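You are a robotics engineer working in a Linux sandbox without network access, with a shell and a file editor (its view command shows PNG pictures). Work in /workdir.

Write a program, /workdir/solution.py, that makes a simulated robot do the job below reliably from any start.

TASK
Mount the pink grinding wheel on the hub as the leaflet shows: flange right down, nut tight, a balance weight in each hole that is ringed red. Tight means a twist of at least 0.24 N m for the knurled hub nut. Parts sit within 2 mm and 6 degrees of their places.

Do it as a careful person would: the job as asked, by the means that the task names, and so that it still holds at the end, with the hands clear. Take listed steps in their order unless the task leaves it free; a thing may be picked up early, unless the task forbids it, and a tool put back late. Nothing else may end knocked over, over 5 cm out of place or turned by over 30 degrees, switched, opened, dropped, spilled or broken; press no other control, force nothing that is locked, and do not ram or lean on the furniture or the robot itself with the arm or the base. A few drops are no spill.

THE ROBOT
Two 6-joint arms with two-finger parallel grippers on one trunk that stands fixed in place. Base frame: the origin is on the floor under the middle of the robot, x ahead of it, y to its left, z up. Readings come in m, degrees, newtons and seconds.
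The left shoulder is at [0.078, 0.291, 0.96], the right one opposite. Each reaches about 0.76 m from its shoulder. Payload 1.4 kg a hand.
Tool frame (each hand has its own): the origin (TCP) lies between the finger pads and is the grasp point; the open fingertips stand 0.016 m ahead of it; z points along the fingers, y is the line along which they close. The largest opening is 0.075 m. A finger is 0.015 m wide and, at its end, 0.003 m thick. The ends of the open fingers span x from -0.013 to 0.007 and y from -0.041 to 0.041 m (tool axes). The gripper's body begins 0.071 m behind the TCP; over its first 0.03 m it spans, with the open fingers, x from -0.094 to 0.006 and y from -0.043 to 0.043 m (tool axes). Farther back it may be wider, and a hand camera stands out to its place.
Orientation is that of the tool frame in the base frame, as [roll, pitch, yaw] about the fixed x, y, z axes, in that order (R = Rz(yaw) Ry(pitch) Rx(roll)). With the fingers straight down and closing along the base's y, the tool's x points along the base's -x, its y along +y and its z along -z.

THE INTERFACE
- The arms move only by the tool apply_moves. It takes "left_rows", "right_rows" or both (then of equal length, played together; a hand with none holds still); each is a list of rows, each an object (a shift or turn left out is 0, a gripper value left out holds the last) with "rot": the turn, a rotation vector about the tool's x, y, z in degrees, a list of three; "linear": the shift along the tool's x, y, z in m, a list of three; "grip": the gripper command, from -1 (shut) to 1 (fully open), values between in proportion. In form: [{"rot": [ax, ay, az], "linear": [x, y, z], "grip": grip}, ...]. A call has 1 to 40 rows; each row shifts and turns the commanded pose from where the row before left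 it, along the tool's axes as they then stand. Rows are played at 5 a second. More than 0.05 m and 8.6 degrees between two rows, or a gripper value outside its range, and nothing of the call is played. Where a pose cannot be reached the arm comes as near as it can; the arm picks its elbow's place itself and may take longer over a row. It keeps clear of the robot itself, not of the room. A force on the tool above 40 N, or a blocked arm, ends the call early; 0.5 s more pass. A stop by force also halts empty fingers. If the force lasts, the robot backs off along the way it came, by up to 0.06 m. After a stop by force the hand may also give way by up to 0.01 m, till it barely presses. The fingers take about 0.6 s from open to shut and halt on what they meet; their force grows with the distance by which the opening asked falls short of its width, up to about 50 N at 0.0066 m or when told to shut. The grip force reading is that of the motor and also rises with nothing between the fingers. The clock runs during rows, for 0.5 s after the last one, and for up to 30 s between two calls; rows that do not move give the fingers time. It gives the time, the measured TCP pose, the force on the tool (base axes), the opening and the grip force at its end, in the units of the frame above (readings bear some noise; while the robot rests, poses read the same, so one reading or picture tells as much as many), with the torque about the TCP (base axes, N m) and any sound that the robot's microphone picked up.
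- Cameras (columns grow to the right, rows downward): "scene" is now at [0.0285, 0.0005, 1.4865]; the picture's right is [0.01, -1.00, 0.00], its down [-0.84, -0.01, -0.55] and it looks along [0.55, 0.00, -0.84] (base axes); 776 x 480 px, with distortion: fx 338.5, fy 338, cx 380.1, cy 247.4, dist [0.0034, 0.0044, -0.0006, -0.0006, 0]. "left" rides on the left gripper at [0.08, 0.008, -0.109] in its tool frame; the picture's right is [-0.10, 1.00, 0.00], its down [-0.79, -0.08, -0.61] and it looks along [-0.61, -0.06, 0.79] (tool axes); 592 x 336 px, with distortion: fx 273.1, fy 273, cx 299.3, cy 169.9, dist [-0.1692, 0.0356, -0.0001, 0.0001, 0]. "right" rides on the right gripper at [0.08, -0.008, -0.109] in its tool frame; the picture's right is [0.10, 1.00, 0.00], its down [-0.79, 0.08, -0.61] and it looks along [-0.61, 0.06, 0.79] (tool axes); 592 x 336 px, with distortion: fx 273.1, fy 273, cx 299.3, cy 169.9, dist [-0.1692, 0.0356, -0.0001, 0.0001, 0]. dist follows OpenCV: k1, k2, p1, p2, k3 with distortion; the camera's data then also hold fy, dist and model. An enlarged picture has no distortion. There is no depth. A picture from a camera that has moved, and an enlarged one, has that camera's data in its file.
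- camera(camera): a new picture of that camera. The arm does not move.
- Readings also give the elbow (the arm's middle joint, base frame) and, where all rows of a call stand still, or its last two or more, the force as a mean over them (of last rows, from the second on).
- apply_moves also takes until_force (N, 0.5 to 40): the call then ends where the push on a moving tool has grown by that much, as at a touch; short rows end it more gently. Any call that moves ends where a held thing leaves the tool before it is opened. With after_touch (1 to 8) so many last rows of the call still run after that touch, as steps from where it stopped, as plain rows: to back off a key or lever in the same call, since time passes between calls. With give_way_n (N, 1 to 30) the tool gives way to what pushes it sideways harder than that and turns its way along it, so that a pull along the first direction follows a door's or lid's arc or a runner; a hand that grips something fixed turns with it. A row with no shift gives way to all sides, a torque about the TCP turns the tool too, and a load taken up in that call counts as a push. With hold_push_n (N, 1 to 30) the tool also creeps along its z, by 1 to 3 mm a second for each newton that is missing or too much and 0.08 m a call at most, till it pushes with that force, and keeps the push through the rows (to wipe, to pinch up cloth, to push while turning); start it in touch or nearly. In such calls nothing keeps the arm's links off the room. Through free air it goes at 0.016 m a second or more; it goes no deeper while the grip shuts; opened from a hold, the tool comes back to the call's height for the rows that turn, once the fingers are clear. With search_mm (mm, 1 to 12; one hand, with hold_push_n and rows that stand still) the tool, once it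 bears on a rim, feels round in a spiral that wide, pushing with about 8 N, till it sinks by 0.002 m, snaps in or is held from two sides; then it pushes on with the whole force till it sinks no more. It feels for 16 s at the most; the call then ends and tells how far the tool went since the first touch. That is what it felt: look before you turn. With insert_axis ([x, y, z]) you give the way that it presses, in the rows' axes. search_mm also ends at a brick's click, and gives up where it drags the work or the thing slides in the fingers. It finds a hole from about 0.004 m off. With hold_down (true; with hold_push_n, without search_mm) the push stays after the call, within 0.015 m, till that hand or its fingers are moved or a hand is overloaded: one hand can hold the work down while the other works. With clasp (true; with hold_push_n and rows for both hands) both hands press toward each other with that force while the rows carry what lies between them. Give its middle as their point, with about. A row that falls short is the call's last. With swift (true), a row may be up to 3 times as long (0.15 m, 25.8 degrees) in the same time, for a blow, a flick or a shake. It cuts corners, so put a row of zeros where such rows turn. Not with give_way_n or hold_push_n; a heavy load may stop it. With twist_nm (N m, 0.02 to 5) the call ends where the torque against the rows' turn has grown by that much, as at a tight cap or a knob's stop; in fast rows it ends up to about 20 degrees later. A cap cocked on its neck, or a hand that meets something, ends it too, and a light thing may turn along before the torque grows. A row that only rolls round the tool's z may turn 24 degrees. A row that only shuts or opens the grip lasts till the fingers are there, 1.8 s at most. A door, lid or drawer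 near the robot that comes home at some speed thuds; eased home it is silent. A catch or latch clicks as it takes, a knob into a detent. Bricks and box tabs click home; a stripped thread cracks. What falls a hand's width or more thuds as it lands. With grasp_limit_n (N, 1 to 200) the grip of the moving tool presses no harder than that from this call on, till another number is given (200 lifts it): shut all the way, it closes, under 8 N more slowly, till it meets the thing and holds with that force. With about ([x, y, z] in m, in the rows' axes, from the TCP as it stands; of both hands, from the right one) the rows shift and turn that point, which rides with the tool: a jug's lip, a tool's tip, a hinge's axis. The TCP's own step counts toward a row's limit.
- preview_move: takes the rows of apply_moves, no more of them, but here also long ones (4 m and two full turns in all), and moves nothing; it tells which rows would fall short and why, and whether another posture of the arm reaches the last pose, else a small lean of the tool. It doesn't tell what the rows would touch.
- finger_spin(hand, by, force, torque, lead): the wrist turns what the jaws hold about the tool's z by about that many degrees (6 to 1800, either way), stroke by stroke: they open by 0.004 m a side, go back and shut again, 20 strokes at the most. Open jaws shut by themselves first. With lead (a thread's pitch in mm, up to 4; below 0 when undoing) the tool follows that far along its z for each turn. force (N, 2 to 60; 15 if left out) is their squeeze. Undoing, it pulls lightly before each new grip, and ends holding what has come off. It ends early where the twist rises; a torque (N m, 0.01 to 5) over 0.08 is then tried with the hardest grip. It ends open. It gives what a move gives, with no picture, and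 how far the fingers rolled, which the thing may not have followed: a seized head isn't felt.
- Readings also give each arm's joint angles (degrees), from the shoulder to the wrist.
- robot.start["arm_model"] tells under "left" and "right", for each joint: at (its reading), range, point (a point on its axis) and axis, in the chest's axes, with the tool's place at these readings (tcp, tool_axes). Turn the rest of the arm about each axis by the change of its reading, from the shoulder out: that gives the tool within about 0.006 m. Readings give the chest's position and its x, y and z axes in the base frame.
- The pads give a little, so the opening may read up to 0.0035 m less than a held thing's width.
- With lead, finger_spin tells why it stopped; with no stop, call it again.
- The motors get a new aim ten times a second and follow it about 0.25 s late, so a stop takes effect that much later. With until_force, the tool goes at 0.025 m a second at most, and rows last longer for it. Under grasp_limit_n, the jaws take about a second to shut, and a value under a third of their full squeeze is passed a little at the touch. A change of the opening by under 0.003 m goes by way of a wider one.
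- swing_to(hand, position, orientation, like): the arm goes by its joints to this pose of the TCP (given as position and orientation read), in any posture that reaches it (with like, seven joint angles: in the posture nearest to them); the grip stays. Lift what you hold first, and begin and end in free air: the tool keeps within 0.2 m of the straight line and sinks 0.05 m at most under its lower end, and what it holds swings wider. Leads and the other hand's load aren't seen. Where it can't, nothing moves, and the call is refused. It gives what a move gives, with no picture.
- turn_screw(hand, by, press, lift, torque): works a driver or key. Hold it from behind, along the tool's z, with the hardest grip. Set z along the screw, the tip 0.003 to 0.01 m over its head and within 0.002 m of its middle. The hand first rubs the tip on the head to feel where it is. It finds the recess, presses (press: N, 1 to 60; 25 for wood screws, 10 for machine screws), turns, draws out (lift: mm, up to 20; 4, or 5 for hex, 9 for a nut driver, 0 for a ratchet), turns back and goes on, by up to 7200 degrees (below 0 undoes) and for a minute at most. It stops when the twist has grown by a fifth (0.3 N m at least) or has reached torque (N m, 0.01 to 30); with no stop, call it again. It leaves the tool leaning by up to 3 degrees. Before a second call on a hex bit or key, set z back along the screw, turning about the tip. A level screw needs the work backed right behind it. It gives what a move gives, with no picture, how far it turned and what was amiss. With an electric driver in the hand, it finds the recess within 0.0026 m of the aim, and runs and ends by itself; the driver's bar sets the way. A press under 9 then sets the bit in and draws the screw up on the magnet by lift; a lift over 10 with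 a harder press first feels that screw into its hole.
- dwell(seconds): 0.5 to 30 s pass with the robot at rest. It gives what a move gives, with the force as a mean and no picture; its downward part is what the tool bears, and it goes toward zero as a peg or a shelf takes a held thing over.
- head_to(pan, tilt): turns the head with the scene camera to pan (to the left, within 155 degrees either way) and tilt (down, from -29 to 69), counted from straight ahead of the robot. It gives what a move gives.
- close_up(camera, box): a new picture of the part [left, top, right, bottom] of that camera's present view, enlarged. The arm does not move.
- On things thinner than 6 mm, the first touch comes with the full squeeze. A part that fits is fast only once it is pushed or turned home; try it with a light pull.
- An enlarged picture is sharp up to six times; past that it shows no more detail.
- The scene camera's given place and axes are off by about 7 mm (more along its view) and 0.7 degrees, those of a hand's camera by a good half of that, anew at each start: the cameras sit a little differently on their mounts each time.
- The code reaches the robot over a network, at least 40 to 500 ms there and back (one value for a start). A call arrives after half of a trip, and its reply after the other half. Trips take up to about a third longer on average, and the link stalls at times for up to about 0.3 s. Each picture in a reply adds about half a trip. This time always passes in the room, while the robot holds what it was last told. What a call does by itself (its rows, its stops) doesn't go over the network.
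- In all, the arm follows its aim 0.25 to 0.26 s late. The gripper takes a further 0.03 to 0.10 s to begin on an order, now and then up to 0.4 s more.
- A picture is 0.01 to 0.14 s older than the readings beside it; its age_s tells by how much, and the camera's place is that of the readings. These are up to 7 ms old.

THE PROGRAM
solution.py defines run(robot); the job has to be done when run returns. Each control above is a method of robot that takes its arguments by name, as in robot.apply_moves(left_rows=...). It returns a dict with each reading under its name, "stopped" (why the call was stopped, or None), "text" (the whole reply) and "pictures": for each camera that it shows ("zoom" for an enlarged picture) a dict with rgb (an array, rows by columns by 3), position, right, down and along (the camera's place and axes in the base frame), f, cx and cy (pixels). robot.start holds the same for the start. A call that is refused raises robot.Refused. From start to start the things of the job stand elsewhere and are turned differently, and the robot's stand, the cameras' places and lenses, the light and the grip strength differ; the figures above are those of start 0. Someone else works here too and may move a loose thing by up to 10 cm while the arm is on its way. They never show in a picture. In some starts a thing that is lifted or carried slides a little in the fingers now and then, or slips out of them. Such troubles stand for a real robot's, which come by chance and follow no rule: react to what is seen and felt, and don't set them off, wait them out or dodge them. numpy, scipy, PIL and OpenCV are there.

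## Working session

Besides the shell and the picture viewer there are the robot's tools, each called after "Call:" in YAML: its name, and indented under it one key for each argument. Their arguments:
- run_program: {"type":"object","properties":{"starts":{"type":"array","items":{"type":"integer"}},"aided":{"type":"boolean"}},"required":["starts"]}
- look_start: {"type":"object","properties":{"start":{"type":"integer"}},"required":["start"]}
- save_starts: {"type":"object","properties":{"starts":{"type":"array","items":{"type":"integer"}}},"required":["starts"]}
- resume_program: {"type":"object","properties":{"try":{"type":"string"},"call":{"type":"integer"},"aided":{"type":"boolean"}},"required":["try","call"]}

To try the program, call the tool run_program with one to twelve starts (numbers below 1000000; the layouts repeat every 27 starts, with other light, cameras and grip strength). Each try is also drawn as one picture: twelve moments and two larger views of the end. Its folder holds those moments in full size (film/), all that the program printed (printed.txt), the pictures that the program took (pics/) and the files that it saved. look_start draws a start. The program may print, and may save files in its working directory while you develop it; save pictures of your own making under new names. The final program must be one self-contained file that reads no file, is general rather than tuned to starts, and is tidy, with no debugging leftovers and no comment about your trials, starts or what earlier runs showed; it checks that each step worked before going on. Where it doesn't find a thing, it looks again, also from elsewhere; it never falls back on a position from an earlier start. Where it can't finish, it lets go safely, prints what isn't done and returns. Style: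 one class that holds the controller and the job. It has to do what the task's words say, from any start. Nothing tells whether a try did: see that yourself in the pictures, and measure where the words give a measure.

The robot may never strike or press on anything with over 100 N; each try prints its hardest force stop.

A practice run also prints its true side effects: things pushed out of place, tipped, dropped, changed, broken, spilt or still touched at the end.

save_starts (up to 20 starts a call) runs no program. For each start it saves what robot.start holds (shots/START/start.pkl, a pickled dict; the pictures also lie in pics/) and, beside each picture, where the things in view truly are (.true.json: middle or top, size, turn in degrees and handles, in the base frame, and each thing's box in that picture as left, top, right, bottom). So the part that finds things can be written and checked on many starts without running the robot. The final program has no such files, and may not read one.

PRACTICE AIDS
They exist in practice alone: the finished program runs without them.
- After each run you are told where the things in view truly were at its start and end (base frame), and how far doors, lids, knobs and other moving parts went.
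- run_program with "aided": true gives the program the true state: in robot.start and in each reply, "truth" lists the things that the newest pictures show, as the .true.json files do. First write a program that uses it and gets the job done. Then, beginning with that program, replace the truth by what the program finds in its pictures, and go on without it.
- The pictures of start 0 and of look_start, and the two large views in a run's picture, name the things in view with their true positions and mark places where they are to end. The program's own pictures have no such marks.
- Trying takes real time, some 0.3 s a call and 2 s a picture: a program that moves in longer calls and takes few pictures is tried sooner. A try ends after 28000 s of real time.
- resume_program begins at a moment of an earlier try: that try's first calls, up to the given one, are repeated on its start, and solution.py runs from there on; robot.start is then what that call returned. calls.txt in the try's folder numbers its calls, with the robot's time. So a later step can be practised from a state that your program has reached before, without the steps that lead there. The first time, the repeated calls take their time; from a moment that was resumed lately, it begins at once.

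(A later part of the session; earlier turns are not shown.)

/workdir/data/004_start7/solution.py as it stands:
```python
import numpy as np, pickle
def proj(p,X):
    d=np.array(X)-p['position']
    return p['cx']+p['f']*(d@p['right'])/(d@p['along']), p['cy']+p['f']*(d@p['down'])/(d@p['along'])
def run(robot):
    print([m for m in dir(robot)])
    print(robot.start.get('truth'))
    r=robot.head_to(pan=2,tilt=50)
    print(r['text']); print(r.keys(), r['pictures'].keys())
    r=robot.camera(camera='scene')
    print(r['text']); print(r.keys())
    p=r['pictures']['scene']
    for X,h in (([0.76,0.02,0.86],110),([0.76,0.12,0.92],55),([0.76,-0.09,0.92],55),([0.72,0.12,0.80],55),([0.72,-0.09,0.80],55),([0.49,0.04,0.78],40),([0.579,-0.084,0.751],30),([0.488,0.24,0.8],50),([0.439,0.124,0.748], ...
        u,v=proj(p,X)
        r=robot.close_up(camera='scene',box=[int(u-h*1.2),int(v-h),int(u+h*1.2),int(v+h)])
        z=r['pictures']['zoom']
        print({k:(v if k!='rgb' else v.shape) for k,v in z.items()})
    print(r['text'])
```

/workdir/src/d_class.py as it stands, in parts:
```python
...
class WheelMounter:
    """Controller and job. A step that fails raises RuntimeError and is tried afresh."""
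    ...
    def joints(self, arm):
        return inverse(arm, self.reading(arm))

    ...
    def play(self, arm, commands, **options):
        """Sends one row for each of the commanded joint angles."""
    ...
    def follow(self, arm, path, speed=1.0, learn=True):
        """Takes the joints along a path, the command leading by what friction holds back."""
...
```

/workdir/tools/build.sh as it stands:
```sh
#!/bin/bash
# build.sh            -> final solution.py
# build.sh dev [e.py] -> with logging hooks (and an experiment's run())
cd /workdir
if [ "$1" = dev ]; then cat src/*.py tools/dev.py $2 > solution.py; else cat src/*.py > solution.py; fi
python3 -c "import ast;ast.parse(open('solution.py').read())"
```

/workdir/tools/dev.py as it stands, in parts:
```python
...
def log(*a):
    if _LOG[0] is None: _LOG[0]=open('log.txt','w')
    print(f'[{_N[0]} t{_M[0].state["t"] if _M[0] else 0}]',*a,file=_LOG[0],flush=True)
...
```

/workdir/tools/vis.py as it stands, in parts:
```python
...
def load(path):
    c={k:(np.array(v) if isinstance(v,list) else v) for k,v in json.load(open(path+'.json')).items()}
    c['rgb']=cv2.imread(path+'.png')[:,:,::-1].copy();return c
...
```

Call:
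run_program:
  starts: [0,9]
  aided: true

```text
start 0: the program ran to its end; ended at 136 s after 181 calls; force stops 0; side effects: none; picture: runs/018_start0/film.png
truly, at the start (base frame, m): pink grinding wheel middle [0.454, 0.209, 0.814], turned -65.0 degrees; wheel flange middle [0.591, -0.06, 0.751], turned 71.0 degrees; balance weight middle [0.373, -0.084, 0.751], turned -16.0 degrees; balance weight middle [0.503, -0.178, 0.751], turned -109.0 degrees; knurled hub nut middle [0.41, 0.051, 0.748], turned -154.0 degrees; small beech block middle [0.442, -0.16, 0.751], turned -90.0 degrees; wheel cradle middle [0.454, 0.209, 0.762], turned -65.0 degrees
truly, at the end (base frame, m): pink grinding wheel middle [0.454, 0.209, 0.814], turned -65.0 degrees; wheel flange middle [0.591, -0.06, 0.751], turned 71.0 degrees; balance weight middle [0.373, -0.084, 0.751], turned -16.0 degrees; balance weight middle [0.503, -0.178, 0.751], turned -109.0 degrees; knurled hub nut middle [0.41, 0.051, 0.748], turned -154.0 degrees; wheel cradle middle [0.454, 0.209, 0.762], turned -65.0 degrees; small beech block middle [0.442, -0.16, 0.751], turned -90.0 degrees; leaflet middle [0.811, 0.049, 0.873], turned -83.0 degrees

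start 9: the program ran to its end; ended at 200 s after 178 calls; force stops 0; side effects: none; picture: runs/018_start9/film.png
truly, at the start (base frame, m): pink grinding wheel middle [0.529, 0.245, 0.814], turned -116.0 degrees; wheel flange middle [0.596, -0.147, 0.751], turned 77.0 degrees; balance weight middle [0.36, -0.128, 0.751], turned 48.0 degrees; balance weight middle [0.382, -0.191, 0.751], turned -119.0 degrees; knurled hub nut middle [0.454, -0.071, 0.748], turned -172.0 degrees; small beech block middle [0.442, -0.16, 0.751], turned -90.0 degrees; wheel cradle middle [0.529, 0.245, 0.762], turned -116.0 degrees
truly, at the end (base frame, m): pink grinding wheel middle [0.529, 0.245, 0.814], turned -116.0 degrees; wheel flange middle [0.596, -0.147, 0.751], turned 77.0 degrees; balance weight middle [0.36, -0.128, 0.751], turned 48.0 degrees; balance weight middle [0.382, -0.191, 0.751], turned -119.0 degrees; knurled hub nut middle [0.454, -0.071, 0.748], turned -172.0 degrees; wheel cradle middle [0.529, 0.245, 0.762], turned -116.0 degrees; small beech block middle [0.442, -0.16, 0.751], turned -90.0 degrees; leaflet middle [0.823, -0.014, 0.873], turned -99.0 degrees
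```

```bash
cd /workdir && python3 - <<'E'
import re,numpy as np
rows={}
for s in(0,9):
    rows[s]=[]
    for l in open(f'runs/018_start{s}/log.txt'):
        if 'PLAY' in l:
            tag=l.split('PLAY')[1].split('read')[0].strip()
            v=[np.array(x.split(),float) for x in re.findall(r'\[([-\d. e]+)\]',l)]
            j=int(tag.split()[0][-1])
            rows[s].append('%-9s rd %5.2f ex1 %5.2f ex4 %5.2f ex5 %5.2f ex6 %5.2f mm %4.1f %4.1f %4.1f'%(tag,v[0][j],v[1][0],v[1][3],v[1][4],v[1][5],*v[2][:3]))
for a,b in zip(rows[0],rows[9]): print(a,'|',b[10:])
E
```

```text
tap0 1    rd  0.20 ex1 -0.20 ex4 -0.16 ex5 -0.11 ex6 -0.03 mm -3.0  0.1 -3.3 | rd  0.19 ex1 -0.18 ex4 -0.00 ex5 -0.06 ex6  0.15 mm -0.8 -0.9 -0.8
tap0 1    rd  0.30 ex1 -0.29 ex4 -0.02 ex5 -0.08 ex6  0.04 mm -3.2 -0.6 -2.8 | rd  0.31 ex1 -0.28 ex4 -0.05 ex5 -0.06 ex6  0.08 mm -1.2 -1.8 -0.8
tap0 1    rd  0.48 ex1 -0.30 ex4 -0.17 ex5 -0.10 ex6 -0.03 mm -3.5 -0.6 -3.3 | rd  0.48 ex1 -0.29 ex4  0.01 ex5 -0.09 ex6  0.17 mm -1.3 -1.7 -1.0
tap0 1    rd  0.49 ex1 -0.32 ex4 -0.18 ex5 -0.17 ex6 -0.11 mm -3.5 -0.7 -3.3 | rd  0.61 ex1 -0.24 ex4  0.00 ex5  0.04 ex6  0.26 mm -1.1 -1.6 -0.7
tap0 1    rd  0.64 ex1 -0.27 ex4 -0.09 ex5 -0.11 ex6  0.02 mm -3.3 -0.4 -3.1 | rd  0.76 ex1 -0.27 ex4 -0.05 ex5 -0.08 ex6  0.12 mm -1.3 -1.5 -0.6
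tap0 -1   rd  0.67 ex1 -0.29 ex4 -0.13 ex5 -0.13 ex6 -0.04 mm -3.4 -0.5 -3.3 | rd  0.79 ex1 -0.30 ex4 -0.11 ex5 -0.04 ex6  0.20 mm -1.4 -1.8 -0.6
tap0 -1   rd  0.72 ex1 -0.32 ex4 -0.16 ex5 -0.10 ex6 -0.03 mm -3.6 -0.8 -3.3 | rd  0.78 ex1 -0.27 ex4  0.06 ex5  0.02 ex6  0.22 mm -1.3 -1.8 -0.6
tap0 -1   rd  0.71 ex1 -0.32 ex4 -0.19 ex5 -0.13 ex6 -0.05 mm -3.6 -0.8 -3.3 | rd  0.80 ex1 -0.30 ex4  0.01 ex5 -0.08 ex6  0.14 mm -1.5 -1.7 -0.5
tap0 -1   rd  0.72 ex1 -0.33 ex4 -0.20 ex5 -0.10 ex6 -0.02 mm -3.6 -0.9 -3.0 | rd  0.76 ex1 -0.29 ex4 -0.07 ex5 -0.07 ex6  0.18 mm -1.4 -1.7 -0.6
tap0 -1   rd  0.60 ex1 -0.37 ex4 -0.09 ex5 -0.16 ex6 -0.11 mm -3.5 -1.2 -3.2 | rd  0.74 ex1 -0.34 ex4  0.04 ex5 -0.09 ex6  0.11 mm -1.5 -2.1 -0.8
tap0 -1   rd  0.32 ex1 -0.32 ex4 -0.10 ex5 -0.09 ex6 -0.06 mm -3.4 -0.9 -3.3 | rd  0.48 ex1 -0.29 ex4 -0.06 ex5  0.03 ex6  0.26 mm -1.5 -1.8 -0.9
tap0 -1   rd  0.12 ex1 -0.35 ex4 -0.22 ex5 -0.13 ex6  0.01 mm -3.8 -0.8 -3.2 | rd  0.43 ex1 -0.30 ex4 -0.10 ex5 -0.04 ex6  0.14 mm -1.5 -1.8 -0.8
tap0 1    rd  0.25 ex1 -0.31 ex4 -0.16 ex5 -0.10 ex6 -0.03 mm -3.5 -0.7 -3.2 | rd  0.48 ex1 -0.23 ex4 -0.13 ex5  0.04 ex6  0.25 mm -1.3 -1.4 -0.9
tap0 1    rd  0.28 ex1 -0.27 ex4 -0.05 ex5 -0.15 ex6 -0.07 mm -3.3 -0.3 -3.2 | rd  0.59 ex1 -0.25 ex4 -0.09 ex5 -0.03 ex6  0.21 mm -1.3 -1.4 -0.8
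tap4 1    rd  0.23 ex1 -0.33 ex4 -0.12 ex5 -0.07 ex6 -0.01 mm -3.6 -0.9 -3.4 | rd  0.60 ex1 -0.30 ex4  0.06 ex5  0.01 ex6  0.15 mm -1.6 -1.9 -0.6
tap4 1    rd  0.43 ex1 -0.30 ex4 -0.12 ex5  0.01 ex6  0.04 mm -3.6 -0.9 -3.5 | rd  1.00 ex1 -0.28 ex4 -0.00 ex5  0.04 ex6  0.13 mm -1.5 -1.9 -0.9
tap4 1    rd  0.64 ex1 -0.31 ex4 -0.15 ex5 -0.06 ex6  0.00 mm -3.8 -0.7 -3.5 | rd  1.23 ex1 -0.29 ex4 -0.01 ex5 -0.02 ex6  0.20 mm -1.4 -1.8 -0.9
tap4 1    rd  0.85 ex1 -0.35 ex4 -0.11 ex5 -0.14 ex6 -0.02 mm -3.8 -0.8 -3.5 | rd  1.52 ex1 -0.31 ex4  0.05 ex5 -0.05 ex6  0.15 mm -1.4 -2.0 -0.7
tap4 1    rd  1.15 ex1 -0.31 ex4 -0.09 ex5 -0.02 ex6  0.03 mm -3.6 -0.8 -3.2 | rd  1.79 ex1 -0.31 ex4 -0.04 ex5 -0.07 ex6  0.14 mm -1.4 -1.9 -0.8
tap4 -1   rd  1.14 ex1 -0.28 ex4 -0.16 ex5 -0.07 ex6  0.01 mm -3.6 -0.5 -3.2 | rd  1.50 ex1 -0.21 ex4 -0.06 ex5  0.01 ex6  0.17 mm -1.1 -1.3 -0.6
tap4 -1   rd  0.94 ex1 -0.29 ex4 -0.05 ex5 -0.15 ex6  0.03 mm -3.4 -0.4 -3.2 | rd  1.31 ex1 -0.26 ex4 -0.02 ex5 -0.08 ex6  0.10 mm -1.3 -1.5 -1.0
tap4 -1   rd  0.73 ex1 -0.38 ex4 -0.07 ex5 -0.22 ex6 -0.03 mm -3.6 -0.9 -3.3 | rd  1.11 ex1 -0.24 ex4 -0.03 ex5  0.02 ex6  0.15 mm -1.3 -1.6 -0.9
tap4 -1   rd  0.53 ex1 -0.35 ex4 -0.12 ex5 -0.16 ex6  0.03 mm -3.6 -0.8 -3.3 | rd  1.07 ex1 -0.28 ex4 -0.01 ex5 -0.06 ex6  0.19 mm -1.2 -1.7 -0.7
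tap4 -1   rd  0.33 ex1 -0.30 ex4 -0.06 ex5 -0.09 ex6  0.03 mm -3.4 -0.7 -3.4 | rd  0.79 ex1 -0.23 ex4 -0.00 ex5 -0.01 ex6  0.25 mm -1.0 -1.5 -0.6
tap4 -1   rd  0.04 ex1 -0.32 ex4 -0.13 ex5 -0.08 ex6  0.03 mm -3.8 -0.7 -3.4 | rd  0.61 ex1 -0.30 ex4 -0.06 ex5 -0.06 ex6  0.21 mm -1.4 -1.7 -0.5
tap4 -1   rd -0.27 ex1 -0.33 ex4 -0.06 ex5 -0.11 ex6 -0.01 mm -3.7 -0.8 -3.3 | rd  0.27 ex1 -0.25 ex4  0.06 ex5  0.05 ex6  0.23 mm -1.2 -1.7 -0.6
tap4 1    rd -0.06 ex1 -0.35 ex4 -0.06 ex5 -0.09 ex6 -0.02 mm -3.8 -1.0 -3.5 | rd  0.51 ex1 -0.26 ex4 -0.01 ex5  0.08 ex6  0.25 mm -1.3 -1.9 -0.5
tap4 1    rd  0.15 ex1 -0.33 ex4 -0.14 ex5 -0.07 ex6 -0.01 mm -3.8 -0.8 -3.3 | rd  0.87 ex1 -0.29 ex4 -0.08 ex5  0.01 ex6  0.25 mm -1.5 -1.8 -0.7
tap3 1    rd  0.14 ex1 -0.33 ex4 -0.21 ex5 -0.10 ex6 -0.02 mm -3.7 -0.8 -3.1 | rd  0.38 ex1 -0.27 ex4 -0.08 ex5 -0.01 ex6  0.14 mm -1.4 -1.7 -0.7
tap3 1    rd  0.10 ex1 -0.29 ex4 -0.07 ex5 -0.06 ex6  0.01 mm -3.5 -0.7 -3.1 | rd  1.07 ex1 -0.26 ex4 -0.04 ex5 -0.02 ex6  0.16 mm -1.4 -1.5 -0.8
tap3 1    rd  0.25 ex1 -0.32 ex4 -0.16 ex5 -0.09 ex6 -0.06 mm -3.6 -0.8 -3.1 | rd  1.23 ex1 -0.19 ex4  0.04 ex5  0.06 ex6  0.20 mm -1.2 -1.2 -0.8
tap3 1    rd  0.26 ex1 -0.35 ex4 -0.05 ex5 -0.12 ex6 -0.06 mm -3.7 -1.0 -3.0 | rd  1.54 ex1 -0.24 ex4  0.02 ex5  0.04 ex6  0.20 mm -1.2 -1.6 -0.9
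tap3 1    rd  0.46 ex1 -0.27 ex4 -0.11 ex5 -0.07 ex6  0.01 mm -3.3 -0.5 -3.3 | rd  2.04 ex1 -0.23 ex4  0.07 ex5  0.09 ex6  0.25 mm -1.3 -1.6 -0.5
tap3 -1   rd  0.34 ex1 -0.29 ex4 -0.11 ex5 -0.09 ex6 -0.02 mm -3.5 -0.5 -3.2 | rd  1.56 ex1 -0.25 ex4 -0.02 ex5  0.02 ex6  0.26 mm -1.1 -1.7 -0.5
tap3 -1   rd  0.06 ex1 -0.33 ex4 -0.10 ex5 -0.10 ex6 -0.05 mm -3.5 -1.0 -3.4 | rd  0.88 ex1 -0.26 ex4  0.12 ex5 -0.03 ex6  0.23 mm -1.1 -1.6 -0.7
tap3 -1   rd -0.14 ex1 -0.34 ex4 -0.18 ex5 -0.09 ex6 -0.04 mm -3.7 -1.0 -3.3 | rd  0.83 ex1 -0.30 ex4  0.01 ex5 -0.08 ex6  0.11 mm -1.5 -1.8 -0.4
tap3 -1   rd -0.24 ex1 -0.32 ex4 -0.31 ex5 -0.08 ex6  0.06 mm -3.8 -0.7 -3.4 | rd  0.59 ex1 -0.31 ex4  0.09 ex5 -0.13 ex6  0.06 mm -1.3 -1.9 -0.6
tap3 -1   rd -0.60 ex1 -0.35 ex4 -0.22 ex5 -0.11 ex6  0.02 mm -3.7 -1.0 -3.2 | rd  0.26 ex1 -0.26 ex4  0.02 ex5  0.01 ex6  0.22 mm -1.3 -1.6 -0.6
tap3 -1   rd -0.88 ex1 -0.33 ex4 -0.02 ex5 -0.07 ex6  0.02 mm -3.6 -0.9 -3.1 | rd  0.20 ex1 -0.25 ex4 -0.06 ex5  0.04 ex6  0.30 mm -1.4 -1.6 -0.7
tap3 -1   rd -0.98 ex1 -0.33 ex4 -0.17 ex5 -0.10 ex6  0.00 mm -3.7 -0.8 -3.3 | rd -0.34 ex1 -0.29 ex4 -0.11 ex5 -0.05 ex6  0.17 mm -1.5 -1.7 -0.7
tap3 1    rd -0.60 ex1 -0.35 ex4 -0.15 ex5 -0.12 ex6 -0.04 mm -3.8 -0.9 -3.2 | rd -0.13 ex1 -0.30 ex4 -0.08 ex5 -0.06 ex6  0.22 mm -1.5 -1.7 -0.7
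tap3 1    rd -0.41 ex1 -0.32 ex4 -0.15 ex5 -0.08 ex6  0.06 mm -3.7 -0.8 -3.3 | rd  0.00 ex1 -0.28 ex4 -0.05 ex5 -0.02 ex6  0.16 mm -1.4 -1.8 -0.8
ramp0 0   rd  0.66 ex1 -0.33 ex4 -0.05 ex5 -0.09 ex6 -0.02 mm -3.7 -0.9 -3.3 | rd  1.11 ex1 -0.28 ex4 -0.07 ex5 -0.04 ex6  0.25 mm -1.1 -1.7 -0.9
ramp0 1   rd  0.81 ex1 -0.38 ex4 -0.07 ex5 -0.09 ex6 -0.05 mm -4.1 -1.1 -3.1 | rd  1.31 ex1 -0.27 ex4 -0.09 ex5 -0.06 ex6  0.19 mm -1.3 -1.6 -0.6
ramp0 2   rd  0.98 ex1 -0.40 ex4 -0.09 ex5 -0.16 ex6 -0.11 mm -3.9 -1.2 -3.3 | rd  1.51 ex1 -0.29 ex4 -0.06 ex5 -0.06 ex6  0.17 mm -1.4 -1.7 -0.8
ramp0 3   rd  1.00 ex1 -0.40 ex4  0.03 ex5 -0.18 ex6 -0.13 mm -3.8 -1.3 -3.3 | rd  1.54 ex1 -0.25 ex4 -0.08 ex5  0.05 ex6  0.24 mm -1.3 -1.7 -0.9
ramp0 4   rd  1.17 ex1 -0.40 ex4 -0.01 ex5 -0.16 ex6 -0.07 mm -3.8 -1.3 -3.2 | rd  1.64 ex1 -0.29 ex4 -0.04 ex5  0.02 ex6  0.19 mm -1.3 -2.0 -0.7
ramp0 5   rd  1.33 ex1 -0.40 ex4 -0.03 ex5 -0.14 ex6 -0.09 mm -3.9 -1.4 -3.2 | rd  1.76 ex1 -0.27 ex4 -0.10 ex5  0.06 ex6  0.27 mm -1.4 -1.8 -0.8
ramp0 6   rd  1.47 ex1 -0.39 ex4 -0.06 ex5 -0.03 ex6 -0.03 mm -4.0 -1.5 -3.2 | rd  2.00 ex1 -0.30 ex4 -0.14 ex5  0.01 ex6  0.17 mm -1.5 -2.0 -0.7
ramp0 7   rd  1.63 ex1 -0.37 ex4 -0.05 ex5 -0.06 ex6 -0.12 mm -4.0 -1.3 -3.1 | rd  2.03 ex1 -0.26 ex4 -0.05 ex5  0.11 ex6  0.31 mm -1.4 -1.8 -0.8
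ramp0 8   rd  1.75 ex1 -0.38 ex4 -0.13 ex5 -0.07 ex6 -0.11 mm -3.9 -1.4 -3.3 | rd  2.21 ex1 -0.24 ex4 -0.02 ex5  0.04 ex6  0.18 mm -1.2 -1.7 -0.6
ramp0 0   rd  1.68 ex1 -0.29 ex4 -0.02 ex5 -0.01 ex6  0.00 mm -3.5 -0.9 -3.1 | rd  2.21 ex1 -0.23 ex4 -0.04 ex5  0.04 ex6  0.19 mm -1.1 -1.6 -0.8
ramp0 -1  rd  1.59 ex1 -0.18 ex4 -0.08 ex5  0.02 ex6  0.04 mm -3.2 -0.1 -3.1 | rd  2.16 ex1 -0.17 ex4 -0.06 ex5  0.04 ex6  0.26 mm -0.9 -1.1 -0.7
ramp0 -2  rd  1.54 ex1 -0.15 ex4 -0.08 ex5 -0.01 ex6  0.05 mm -3.1  0.3 -3.1 | rd  2.15 ex1 -0.16 ex4 -0.09 ex5  0.02 ex6  0.17 mm -1.0 -0.9 -0.8
ramp0 -3  rd  1.47 ex1 -0.09 ex4 -0.14 ex5 -0.02 ex6  0.05 mm -2.8  0.8 -3.1 | rd  2.02 ex1 -0.03 ex4 -0.06 ex5  0.06 ex6  0.31 mm -0.3 -0.1 -0.6
ramp0 -4  rd  1.40 ex1 -0.01 ex4 -0.17 ex5 -0.01 ex6  0.00 mm -2.6  1.4 -3.3 | rd  1.96 ex1  0.02 ex4  0.04 ex5  0.01 ex6  0.21 mm -0.1  0.4 -0.6
ramp0 -5  rd  1.36 ex1  0.02 ex4 -0.16 ex5 -0.01 ex6  0.03 mm -2.4  1.6 -3.3 | rd  1.92 ex1  0.05 ex4 -0.03 ex5  0.02 ex6  0.24 mm  0.0  0.6 -0.9
ramp0 -6  rd  1.31 ex1  0.02 ex4 -0.19 ex5  0.01 ex6  0.08 mm -2.6  1.7 -3.3 | rd  1.89 ex1  0.08 ex4 -0.03 ex5  0.06 ex6  0.22 mm  0.1  0.7 -0.9
ramp0 -7  rd  1.23 ex1  0.02 ex4 -0.27 ex5  0.02 ex6  0.08 mm -2.6  1.7 -3.6 | rd  1.84 ex1  0.06 ex4 -0.02 ex5  0.03 ex6  0.23 mm  0.2  0.6 -0.8
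ramp0 -8  rd  1.20 ex1  0.03 ex4 -0.24 ex5 -0.01 ex6  0.02 mm -2.6  1.8 -3.5 | rd  1.72 ex1  0.09 ex4 -0.05 ex5  0.06 ex6  0.26 mm  0.1  0.9 -0.9
ramp4 0   rd  0.29 ex1 -0.20 ex4 -0.16 ex5 -0.22 ex6 -0.03 mm -3.0  0.5 -3.5 | rd  1.59 ex1 -0.15 ex4 -0.10 ex5 -0.00 ex6  0.26 mm -0.8 -0.8 -0.8
ramp4 1   rd  0.29 ex1 -0.19 ex4 -0.23 ex5 -0.20 ex6  0.03 mm -3.1  0.6 -3.4 | rd  1.70 ex1 -0.15 ex4  0.02 ex5 -0.05 ex6  0.32 mm -0.7 -0.6 -0.8
ramp4 2   rd  0.40 ex1 -0.22 ex4 -0.21 ex5 -0.23 ex6 -0.03 mm -3.1  0.3 -3.3 | rd  1.70 ex1 -0.16 ex4 -0.04 ex5 -0.09 ex6  0.24 mm -0.7 -0.7 -0.8
ramp4 3   rd  0.70 ex1 -0.19 ex4 -0.22 ex5 -0.17 ex6  0.05 mm -3.1  0.5 -2.9 | rd  2.31 ex1 -0.20 ex4 -0.08 ex5 -0.09 ex6  0.27 mm -1.1 -0.8 -0.7
ramp4 4   rd  0.79 ex1 -0.17 ex4 -0.10 ex5 -0.21 ex6  0.02 mm -2.9  0.7 -3.0 | rd  2.30 ex1 -0.13 ex4 -0.09 ex5 -0.05 ex6  0.26 mm -0.9 -0.4 -0.7
ramp4 5   rd  1.09 ex1 -0.29 ex4 -0.10 ex5 -0.25 ex6 -0.05 mm -3.5 -0.1 -3.2 | rd  2.50 ex1 -0.15 ex4 -0.12 ex5 -0.08 ex6  0.32 mm -0.7 -0.5 -0.8
ramp4 6   rd  1.43 ex1 -0.26 ex4 -0.10 ex5 -0.21 ex6 -0.05 mm -3.3 -0.1 -3.1 | rd  2.64 ex1 -0.13 ex4 -0.06 ex5 -0.01 ex6  0.26 mm -0.8 -0.6 -0.8
ramp4 7   rd  1.41 ex1 -0.24 ex4 -0.08 ex5 -0.24 ex6 -0.07 mm -3.1  0.1 -3.2 | rd  2.85 ex1 -0.17 ex4 -0.13 ex5 -0.10 ex6  0.19 mm -1.0 -0.6 -0.8
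ramp4 8   rd  1.84 ex1 -0.28 ex4 -0.03 ex5 -0.29 ex6 -0.02 mm -3.3 -0.0 -3.2 | rd  2.95 ex1 -0.13 ex4 -0.09 ex5  0.02 ex6  0.34 mm -0.9 -0.6 -0.8
ramp4 0   rd  1.50 ex1 -0.35 ex4 -0.15 ex5  0.04 ex6  0.02 mm -3.8 -1.4 -3.4 | rd  2.73 ex1 -0.27 ex4 -0.07 ex5  0.20 ex6  0.22 mm -1.5 -2.3 -0.7
ramp4 -1  rd  1.51 ex1 -0.37 ex4 -0.20 ex5 -0.02 ex6 -0.06 mm -3.8 -1.5 -3.5 | rd  2.63 ex1 -0.25 ex4 -0.19 ex5  0.28 ex6  0.22 mm -1.5 -2.4 -0.6
ramp4 -2  rd  1.20 ex1 -0.34 ex4 -0.13 ex5  0.07 ex6 -0.02 mm -3.9 -1.4 -3.2 | rd  2.58 ex1 -0.26 ex4 -0.09 ex5  0.21 ex6  0.13 mm -1.5 -2.3 -0.8
ramp4 -3  rd  1.22 ex1 -0.33 ex4 -0.25 ex5  0.12 ex6  0.03 mm -4.0 -1.5 -3.3 | rd  2.48 ex1 -0.26 ex4 -0.17 ex5  0.30 ex6  0.28 mm -1.7 -2.4 -0.8
ramp4 -4  rd  1.22 ex1 -0.39 ex4 -0.14 ex5 -0.02 ex6 -0.10 mm -4.0 -1.7 -3.2 | rd  2.38 ex1 -0.25 ex4 -0.14 ex5  0.11 ex6  0.22 mm -1.4 -1.9 -0.7
ramp4 -5  rd  0.90 ex1 -0.30 ex4 -0.15 ex5  0.09 ex6  0.01 mm -3.7 -1.2 -3.2 | rd  2.08 ex1 -0.24 ex4 -0.18 ex5  0.25 ex6  0.32 mm -1.6 -2.0 -0.7
ramp4 -6  rd  0.70 ex1 -0.29 ex4 -0.23 ex5  0.02 ex6 -0.04 mm -3.7 -0.9 -3.2 | rd  1.89 ex1 -0.22 ex4 -0.05 ex5  0.30 ex6  0.34 mm -1.6 -2.0 -0.8
ramp4 -7  rd  0.62 ex1 -0.34 ex4 -0.11 ex5  0.05 ex6 -0.06 mm -4.0 -1.4 -2.9 | rd  1.59 ex1 -0.24 ex4  0.04 ex5  0.20 ex6  0.25 mm -1.4 -2.0 -0.6
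ramp4 -8  rd  0.42 ex1 -0.35 ex4 -0.17 ex5  0.02 ex6 -0.03 mm -4.0 -1.3 -3.0 | rd  1.31 ex1 -0.19 ex4 -0.01 ex5  0.27 ex6  0.19 mm -1.4 -1.8 -0.7
```

```bash
cd /workdir && grep -h "follow\|TEXT" runs/018_start0/log.txt | cut -c1-220| head -12; grep -h "follow\|TEXT" runs/018_start9/log.txt | cut -c1-220 | head -12; python3 - <<'E'
import pickle
for s in (0,9,3,4):
    d=pickle.load(open(f'/workdir/shots/{s}/start.pkl','rb'))
    print(d['left_position'],d['left_orientation'],d['right_position'],d['right_orientation'])
print(d.keys());print(d['text'] if 'text' in d else '')
E
grep -rh -i "swing" data/*/log.txt data/*/printed.txt runs/*/printed.txt 2>/dev/null | cut -c1-300 | head
```

```text
[1 t3.5]     follow l 1 [50. -5. 85. 81. -0.  0.] err [ 0.21 -0.13 -0.25  0.58 -0.16  0.1 ] sag [-0.1  0.1  0.1 -0.3  0.1 -0. ] lag [0.4 1.1 0.9 1.4 1.1 1. ]
[2 t6.8]     follow r 1 [-50.  -5.  84.  80.   1.   0.] err [-0.14 -0.3  -1.25 -0.45  0.53  0.33] sag [ 0.1  0.1  0.6  0.2 -0.2 -0.2] lag [0.4 1.1 0.4 0.9 1.  1.2]
[16 t15.8]     follow l 1 [-37.  28.  78.  57. -10. -30.] err [-0.34 -0.83  0.34 -0.09  0.39  0.16] sag [ 0.1  0.4 -0.  -0.2 -0.1 -0.1] lag [0.2 1.5 1.  1.3 1.3 1. ]
[20 t18.8]     follow l 2 [-21.  17. 100.  37.  16.  31.] err [-0.28  0.71 -0.5  -0.41 -0.11 -0.21] sag [ 0.2  0.1  0.2 -0.1 -0.  -0. ] lag [0.4 1.2 0.8 1.2 1.3 1.1]
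[23 t21.1]     follow l 2 [-31.  41.  70.  48.  -3.   0.] err [-0.17 -0.18  1.59 -0.12 -0.31 -0.55] sag [ 0.3  0.2 -0.5  0.   0.1  0.2] lag [0.3 1.3 1.5 1.2 1.2 0.9]
[1 t3.7]     follow l 1 [50. -5. 85. 80. -0. -1.] err [-0.19 -0.29  0.19  0.2  -0.13 -0.65] sag [ 0.1  0.1 -0.1 -0.1  0.1  0.3] lag [0.6 1.1 0.9 1.2 1.3 1.3]
[2 t7.4]     follow r 1 [-51.  -5.  86.  80.  -0.  -0.] err [-0.75 -0.08  0.9   0.28 -0.21 -0.04] sag [ 0.3  0.  -0.4 -0.1  0.1  0. ] lag [0.2 1.2 0.6 1.2 1.1 1. ]
[13 t20.1]     follow l 1 [-37.  30.  72.  61. -10. -31.] err [-0.37  0.28 -0.51  0.42  0.08 -0.1 ] sag [ 0.3  0.   0.2 -0.3  0.   0.3] lag [0.4 0.9 0.7 1.4 1.3 1.3]
[17 t24.5]     follow l 1 [-21.  18.  96.  41.  16.  29.] err [ 0.29  1.12 -0.45  0.14 -0.44 -0.48] sag [ 0.1 -0.5  0.4 -0.3  0.2  0.6] lag [0.3 1.4 0.9 1.4 1.5 1.5]
[20 t27.9]     follow l 2 [-30.  43.  67.  51.  -1.  -2.] err [-0.09 -0.47  1.32 -0.2  -0.09 -0.14] sag [ 0.2 -0.3 -0.2 -0.2  0.3  0.6] lag [0.2 1.7 1.5 1.5 1.5 1.4]
[0.2965, 0.1507, 1.0149] [-178.4, 0.3, 179.2] [0.2986, -0.1486, 1.014] [179.2, 0.3, -179.1]
[0.2607, 0.0872, 1.0147] [179.9, 1.0, 179.2] [0.3045, -0.1376, 1.014] [-179.7, 0.4, -179.0]
[0.2853, 0.1809, 1.0139] [179.8, 1.1, 179.4] [0.2926, -0.4164, 1.0117] [179.7, -0.6, 179.0]
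[0.2599, 0.0946, 1.0148] [179.6, 1.4, 179.2] [0.2725, -0.0843, 1.0127] [178.6, 3.9, -179.2]
dict_keys(['stopped', 'text', 't', 'left_position', 'left_orientation', 'left_wrist_force', 'left_moment', 'left_grip_width', 'left_grasp_force', 'left_joint angles', 'left_elbow', 'right_position', 'right_orientation', 'right_wrist_force', 'right_moment', 'right_grip_width', 'right_grasp_force', 'right_joint angles', 'right_elbow', 'chest position', 'chest axes', 'head pan, tilt', 'pictures', 'arm_model'])
t: 0.0
left_position: [0.2599, 0.0946, 1.0148]
left_orientation: [179.6, 1.4, 179.2]
left_wrist_force: [-0.9, -0.7, -0.2]
left_moment: [-0.01, -0.01, 0.0]
left_grip_width: 0.0751
left_grasp_force: 0.1
left_joint angles: [40.8, 10.1, 0.0, 85.4, 83.7, 91.2, 40.0]
left_elbow: [0.1099, 0.2567, 1.2219]
right_position: [0.2725, -0.0843, 1.0127]
right_orientation: [178.6, 3.9, -179.2]
right_wrist_force: [0.7, 0.0, 0.4]
right_moment: [-0.02, -0.07, 0.01]
right_grip_width: 0.0751
right_grasp_force: 0.0
right_joint angles: [40.9, 10.8, 0.0, 84.7, 80.6, 91.5, 40.0]
right_elbow: [0.1108, -0.2514, 1.2182]
chest position: [-0.0001, 0.0, 0.9598]
chest axes: [[1.0, 0.0, 0.0], [0.0, 1.0, 0.0], [0.0, 0.0, 1.0]]
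head pan, tilt: [7.2, 58.9]
```

```bash
cd /workdir && cat > /tmp/e.py <<'E'

def run(robot):
    m=WheelMounter(robot)
    for a in m.arms:
      s=np.sign(a.base[1])
      for Q in ([s*5,25,75,70,0,0],[s*10,35,85,10,30,60]):
        m.follow(a,np.array(Q));m.follow(a,np.array(Q)-4);m.follow(a,np.array(Q))
        q0=m.joints(a)
        log('SWEEP',a.name,a.sag,a.lag)
        for u in list(np.arange(.6,-1.01,-.2))+list(np.arange(-.6,.61,.4)):
            c=q0+u*np.array([.7,1,1,1,1,1])
            m.play(a,np.linspace(a.command,c,4)[1:]);log('U %.1f'%u,m.joints(a)-q0)
E
tools/build.sh dev /tmp/e.py
```

```text
(no output)
```

Call:
run_program:
  starts: [0,4]
  aided: true

```text
start 0: the program ran to its end; ended at 84 s after 64 calls; force stops 0; side effects: none; picture: runs/019_start0/film.png
truly, at the start (base frame, m): pink grinding wheel middle [0.454, 0.209, 0.814], turned -65.0 degrees; wheel flange middle [0.591, -0.06, 0.751], turned 71.0 degrees; balance weight middle [0.373, -0.084, 0.751], turned -16.0 degrees; balance weight middle [0.503, -0.178, 0.751], turned -109.0 degrees; knurled hub nut middle [0.41, 0.051, 0.748], turned -154.0 degrees; small beech block middle [0.442, -0.16, 0.751], turned -90.0 degrees; wheel cradle middle [0.454, 0.209, 0.762], turned -65.0 degrees
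truly, at the end (base frame, m): pink grinding wheel middle [0.454, 0.209, 0.814], turned -65.0 degrees; wheel flange middle [0.591, -0.06, 0.751], turned 71.0 degrees; balance weight middle [0.373, -0.084, 0.751], turned -16.0 degrees; balance weight middle [0.503, -0.178, 0.751], turned -109.0 degrees; knurled hub nut middle [0.41, 0.051, 0.748], turned -154.0 degrees; bronze cage cover middle [0.602, 0.525, 0.757], turned -90.0 degrees; ribbed beech block middle [0.602, 0.525, 0.747], turned -90.0 degrees; wheel cradle middle [0.454, 0.209, 0.762], turned -65.0 degrees; steel roller middle [0.636, 0.624, 0.761], turned -90.0 degrees; steel roller middle [0.588, 0.624, 0.761], turned -90.0 degrees; steel roller middle [0.636, 0.668, 0.761], turned -90.0 degrees; steel roller middle [0.588, 0.668, 0.761], turned -90.0 degrees; leaflet middle [0.811, 0.049, 0.873], turned -83.0 degrees; drilled beech board middle [0.612, 0.69, 0.748], turned -90.0 degrees; small beech block middle [0.442, -0.16, 0.751], turned -90.0 degrees; steel roller middle [0.636, 0.712, 0.761], turned -90.0 degrees

start 4: the program crashed; ended at 75 s after 50 calls; force stops 0; side effects: none; picture: runs/019_start4/film.png
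truly, at the start (base frame, m): pink grinding wheel middle [0.414, 0.164, 0.814], turned -63.0 degrees; wheel flange middle [0.55, -0.066, 0.751], turned -21.0 degrees; balance weight middle [0.386, -0.036, 0.751], turned 40.0 degrees; balance weight middle [0.376, -0.179, 0.751], turned -165.0 degrees; knurled hub nut middle [0.362, 0.021, 0.748], turned -31.0 degrees; wheel cradle middle [0.414, 0.164, 0.762], turned -63.0 degrees; small beech block middle [0.442, -0.16, 0.751], turned -90.0 degrees
truly, at the end (base frame, m): pink grinding wheel middle [0.414, 0.164, 0.814], turned -63.0 degrees; wheel flange middle [0.55, -0.066, 0.751], turned -21.0 degrees; balance weight middle [0.386, -0.036, 0.751], turned 40.0 degrees; balance weight middle [0.376, -0.179, 0.751], turned -165.0 degrees; knurled hub nut middle [0.362, 0.021, 0.748], turned -31.0 degrees; bronze cage cover middle [0.602, 0.525, 0.757], turned -90.0 degrees; ribbed beech block middle [0.602, 0.525, 0.747], turned -90.0 degrees; steel roller middle [0.636, 0.624, 0.761], turned -90.0 degrees; steel roller middle [0.588, 0.624, 0.761], turned -90.0 degrees; wheel cradle middle [0.414, 0.164, 0.762], turned -63.0 degrees; steel roller middle [0.636, 0.668, 0.761], turned -90.0 degrees; steel roller middle [0.588, 0.668, 0.761], turned -90.0 degrees; leaflet middle [0.731, 0.01, 0.873], turned -86.0 degrees; drilled beech board middle [0.612, 0.69, 0.748], turned -90.0 degrees; steel roller middle [0.636, 0.712, 0.761], turned -90.0 degrees; steel roller middle [0.588, 0.712, 0.761], turned -90.0 degrees
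Traceback (most recent call last):
  File "solution.py", line 1041, in run
    m.follow(a,np.array(Q));m.follow(a,np.array(Q)-4);m.follow(a,np.array(Q))
                            ~~~~~~~~^^^^^^^^^^^^^^^^^
  File "solution.py", line 1015, in g
    r=f(self,*a,**k)
  File "solution.py", line 590, in follow
    self.glide(arm, commands, speed)
    ~~~~~~~~~~^^^^^^^^^^^^^^^^^^^^^^
  File "solution.py", line 580, in glide
    self.play(arm, np.transpose([np.interp(marks, way, joint) for joint in fine.T]))
    ~~~~~~~~~^^^^^^^^^^^^^^^^^^^^^^^^^^^^^^^^^^^^^^^^^^^^^^^^^^^^^^^^^^^^^^^^^^^^^^^
  File "solution.py", line 568, in play
    raise RuntimeError(f"the {arm.name} arm was stopped: {self.state['stopped']}")
RuntimeError: the right arm was stopped: stopped in row 5 (right hand): the arm was blocked; the commanded pose is now the measured one
```

```bash
cd /workdir && paste <(grep -h "SWEEP\| U " runs/019_start0/log.txt | cut -d']' -f2- | cut -c1-95) <(grep -h "SWEEP\| U " runs/019_start4/log.txt| cut -d']' -f2-| cut -c1-95)
```

```text
 SWEEP left [-0.08 -0.17 -0.19 -0.02 -0.02 -0.06] [0.36 1.42 1.03 1.38 1.5  1.02]	 SWEEP left [-0.06 -0.04 -0.26  0.01 -0.12 -0.13] [0.23 1.42 0.81 1.25 1.36 0.9 ]
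 U 0.6 [ 0.1   0.1  -0.11  0.42  0.37  0.4 ]	 U 0.6 [ 0.11 -0.03  0.06  0.16  0.12  0.11]
 U 0.4 [ 0.07  0.1  -0.14  0.44  0.26  0.37]	 U 0.4 [ 0.06 -0.03  0.05  0.18  0.12  0.16]
 U 0.2 [ 0.06  0.1  -0.16  0.46  0.26  0.35]	 U 0.2 [-0.01 -0.04  0.06  0.18  0.01  0.09]
 U -0.0 [-0.02  0.04 -0.12  0.38  0.25  0.28]	 U -0.0 [-0.02  0.01 -0.03  0.22  0.01  0.08]
 U -0.2 [-0.21  0.04 -0.13  0.38  0.13  0.19]	 U -0.2 [-0.15  0.12 -0.21  0.29  0.01  0.05]
 U -0.4 [-0.21  0.07 -0.19  0.42  0.13  0.19]	 U -0.4 [-0.24  0.03 -0.14  0.2  -0.09  0.06]
 U -0.6 [-0.28 -0.02 -0.11  0.33  0.14  0.21]	 U -0.6 [-0.27  0.05 -0.19  0.24 -0.11 -0.06]
 U -0.8 [-0.33  0.05 -0.23  0.38  0.04 -0.32]	 U -0.8 [-0.27  0.   -0.16  0.16 -0.11 -0.07]
 U -1.0 [-0.34 -0.   -0.22  0.33  0.04 -0.34]	 U -1.0 [-0.38 -0.11 -0.07 -0.22 -0.04 -0.28]
 U -0.6 [-0.33 -0.01 -0.19  0.2   0.04 -0.33]	 U -0.6 [-0.38 -0.06 -0.14 -0.2  -0.04 -0.28]
 U -0.2 [-0.28 -0.01 -0.12  0.13  0.17 -0.18]	 U -0.2 [-0.24 -0.03 -0.15 -0.22  0.06 -0.23]
 U 0.2 [-0.04  0.04 -0.17  0.23  0.27 -0.14]	 U 0.2 [-0.13 -0.01 -0.1  -0.19  0.06 -0.22]
 U 0.6 [ 0.08  0.02 -0.1   0.18  0.38 -0.12]	 U 0.6 [-0.03  0.08 -0.21 -0.07  0.08 -0.12]
 SWEEP left [ 0.08  0.02 -0.67  0.46  0.1   0.1 ] [0.34 1.36 1.61 1.18 1.34 1.09]	 SWEEP left [ 0.13 -0.42  0.31 -0.27  0.07 -0.07] [0.25 1.61 1.12 1.24 1.48 1.01]
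 U 0.6 [-0.01  0.03 -0.11  0.28  0.27  0.26]	 U 0.6 [0.02 0.01 0.03 0.08 0.24 0.24]
 U 0.4 [ 0.01  0.04 -0.12  0.3   0.29  0.28]	 U 0.4 [ 0.01 -0.01  0.06  0.02  0.3   0.14]
 U 0.2 [-0.01  0.02 -0.12  0.3   0.27  0.26]	 U 0.2 [ 0.01 -0.02  0.05  0.04  0.3   0.14]
 U -0.0 [-0.07 -0.05 -0.03  0.2   0.26  0.25]	 U -0.0 [-0.05 -0.07  0.1  -0.04  0.28  0.13]
 U -0.2 [-0.22 -0.11 -0.02  0.2   0.14  0.13]	 U -0.2 [-0.21 -0.02  0.03 -0.04  0.24  0.08]
 U -0.4 [-0.21 -0.09 -0.14  0.34  0.22  0.21]	 U -0.4 [-0.28 -0.07  0.02 -0.07  0.21  0.05]
 U -0.6 [-0.27 -0.12 -0.13  0.27  0.21  0.19]	 U -0.6 [-0.3  -0.11 -0.23 -0.08  0.23  0.05]
 U -0.8 [-0.37 -0.12 -0.25  0.12 -0.05 -0.05]	 U -0.8 [-0.38 -0.13 -0.25 -0.1   0.09 -0.38]
 U -1.0 [-0.44 -0.17 -0.58  0.17 -0.25 -0.25]	 U -1.0 [-0.36 -0.12 -0.78 -0.09  0.14 -0.35]
 U -0.6 [-0.41 -0.13 -0.6   0.16 -0.23 -0.24]	 U -0.6 [-0.37 -0.08 -0.95 -0.13  0.11 -0.39]
 U -0.2 [-0.23 -0.1  -0.56  0.12 -0.17 -0.18]	 U -0.2 [-0.37 -0.06 -0.97 -0.1   0.05 -0.3 ]
 U 0.2 [-0.18 -0.08 -0.6   0.23 -0.15 -0.16]	 U 0.2 [-0.15  0.02 -1.02  0.03  0.19 -0.16]
 U 0.6 [-0.07 -0.03 -0.56  0.17 -0.07 -0.08]	 U 0.6 [-0.04  0.01 -0.94  0.09  0.14 -0.2 ]
 SWEEP right [ 0.05 -0.13 -0.35  0.21 -0.04  0.04] [0.4  1.37 1.27 1.27 1.27 1.38]	 SWEEP right [ 0.08  0.02 -0.37  0.06 -0.04  0.03] [0.43 1.2  1.15 1.21 1.47 1.25]
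 U 0.6 [ 0.09 -0.06  0.12  0.34  0.17  0.39]	 U 0.6 [ 0.03  0.04 -0.17  0.23  0.16  0.32]
 U 0.4 [ 0.09 -0.09  0.16  0.33  0.17  0.39]	 U 0.4 [ 0.03  0.06 -0.2   0.24  0.16  0.32]
 U 0.2 [ 0.02 -0.08  0.12  0.36  0.06  0.32]	 U 0.2 [ 0.01  0.02 -0.14  0.22  0.15  0.31]
 U -0.0 [-0.11 -0.03 -0.06  0.49  0.05  0.29]	 U -0.0 [-0.06 -0.05 -0.09  0.14  0.14  0.24]
 U -0.2 [-0.17 -0.11  0.05  0.36 -0.06  0.23]	 U -0.2 [-0.13 -0.1  -0.02  0.12  0.03  0.16]
 U -0.4 [-0.21 -0.1   0.01  0.39 -0.07  0.19]	 U -0.4 [-0.23 -0.   -0.2   0.2   0.03  0.16]
 U -0.6 [-0.22 -0.07 -0.07  0.44 -0.07  0.18]	 U -0.6 [-0.33 -0.11 -0.13  0.15  0.03  0.17]
 U -0.8 [-0.34 -0.14 -0.18  0.32 -0.17  0.16]	 U -0.8 [-0.45 -0.02 -0.41  0.13 -0.03 -0.14]
 U -1.0 [-0.33 -0.11 -0.3   0.31 -0.16 -0.33]	 U -1.0 [-0.48 -0.09 -0.32  0.02 -0.03 -0.17]
 U -0.6 [-0.22 -0.03 -0.37  0.2  -0.04 -0.22]	 U -0.6 [-0.35 -0.15 -0.22 -0.13 -0.03 -0.15]
 U -0.2 [-0.08 -0.08 -0.26  0.13 -0.03 -0.18]	 U -0.2 [-0.18 -0.04 -0.33 -0.03  0.08 -0.07]
 U 0.2 [-0.03 -0.08 -0.22  0.11 -0.04 -0.23]	 U 0.2 [-0.06 -0.01 -0.15 -0.04  0.09 -0.06]
 U 0.6 [ 0.04 -0.06 -0.16  0.12  0.07 -0.16]	 U 0.6 [ 0.02 -0.05  0.   -0.15  0.2   0.02]
 SWEEP right [ 0.18 -0.52  0.25 -0.21  0.23  0.17] [0.34 2.   0.88 1.47 1.28 1.26]	
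 U 0.6 [-0.02 -0.09  0.14 -0.01  0.24  0.23]	
 U 0.4 [-0.01 -0.1   0.13  0.01  0.25  0.24]	
 U 0.2 [-0.02 -0.1   0.12  0.03  0.24  0.23]	
 U -0.0 [-0.14 -0.09  0.1  -0.    0.15  0.14]	
 U -0.2 [-0.23 -0.13  0.15 -0.11  0.11  0.1 ]	
 U -0.4 [-0.27 -0.1  -0.09  0.01  0.1   0.09]	
 U -0.6 [-0.33 -0.15 -0.42 -0.07  0.11 -0.07]	
 U -0.8 [-0.42 -0.16 -0.47 -0.06 -0.32 -0.18]	
 U -1.0 [-0.4  -0.15 -0.95 -0.04 -0.29 -0.17]	
 U -0.6 [-0.35 -0.13 -0.99  0.04 -0.17 -0.06]	
 U -0.2 [-0.14 -0.07 -0.98 -0.04 -0.17 -0.06]	
 U 0.2 [-0.12 -0.05 -0.98  0.02 -0.18 -0.06]	
 U 0.6 [-0.05 -0.01 -0.96  0.15 -0.1   0.02]	
```

```bash
cd /workdir && tail -4 runs/019_start4/log.txt | cut -c1-600; cat runs/019_start4/printed.txt | tail -5 | cut -c1-300; ls runs/018_start0/pics | sed -n 30,44p; for f in $(ls runs/018_start0/pics/*.json | sed -n 18,24p); do python3 -c "
import json,sys;d=json.load(open('$f'));print('$f'[-22:],d['position'],d['along'],d.get('age_s'))"; done; python3 -c "
import json;print(json.load(open('$(ls /workdir/runs/018_start0/pics/*.json | sed -n 20p)')))"
```

```text
[47 t68.2] U 0.2 [-0.06 -0.01 -0.15 -0.04  0.09 -0.06]
[48 t69.5] U 0.6 [ 0.02 -0.05  0.   -0.15  0.2   0.02]
[49 t73.0]     follow r 1 [-10.  35.  85.  11.  30.  59.] err [-0.04 -0.3  -0.47  1.11 -0.22 -0.66] sag [ 0.1  0.1 -0.2 -0.4  0.1  0.3] lag [0.4 1.3 1.4 1.7 1.6 1.5]
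[50 t73.0] TEXT apply_moves ['stops so far: 1', 'stopped in row 5 (right hand): the arm was blocked; the commanded pose is now the measured one']
    self.play(arm, np.transpose([np.interp(marks, way, joint) for joint in fine.T]))
    ~~~~~~~~~^^^^^^^^^^^^^^^^^^^^^^^^^^^^^^^^^^^^^^^^^^^^^^^^^^^^^^^^^^^^^^^^^^^^^^^
  File "solution.py", line 568, in play
    raise RuntimeError(f"the {arm.name} arm was stopped: {self.state['stopped']}")
RuntimeError: the right arm was stopped: stopped in row 5 (right hand): the arm was blocked; the commanded pose is now the measured one
019_zoom.png
020_zoom.json
020_zoom.png
021_zoom.json
021_zoom.png
023_zoom.json
023_zoom.png
024_zoom.json
024_zoom.png
027_zoom.json
027_zoom.png
028_zoom.json
028_zoom.png
030_zoom.json
030_zoom.png
rt0/pics/023_zoom.json [0.3732, 0.2354, 0.9774] [0.4807, -0.7923, -0.3759] 0.032
rt0/pics/024_zoom.json [0.3744, 0.2354, 0.9771] [0.4797, -0.7942, -0.373] 0.049
rt0/pics/027_zoom.json [0.3858, 0.1139, 0.9631] [0.7214, -0.4611, -0.5167] 0.052
rt0/pics/028_zoom.json [0.3873, 0.1129, 0.965] [0.7256, -0.4625, -0.5097] 0.046
rt0/pics/030_zoom.json [0.388, 0.1142, 0.9648] [0.726, -0.4632, -0.5083] 0.02
rt0/pics/032_zoom.json [0.3887, 0.1146, 0.9652] [0.7273, -0.4623, -0.5071] 0.028
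rt0/pics/034_zoom.json [0.3893, 0.1154, 0.9654] [0.729, -0.4604, -0.5067] 0.035
{'position': [0.3858, 0.1139, 0.9631], 'right': [0.581, 0.8089, 0.0893], 'down': [0.3769, -0.3647, 0.8514], 'along': [0.7214, -0.4611, -0.5167], 'f': 278.5, 'cx': 308.9, 'cy': 214.4, 'age_s': 0.052}
```

View /workdir/runs/019_start4/film.png

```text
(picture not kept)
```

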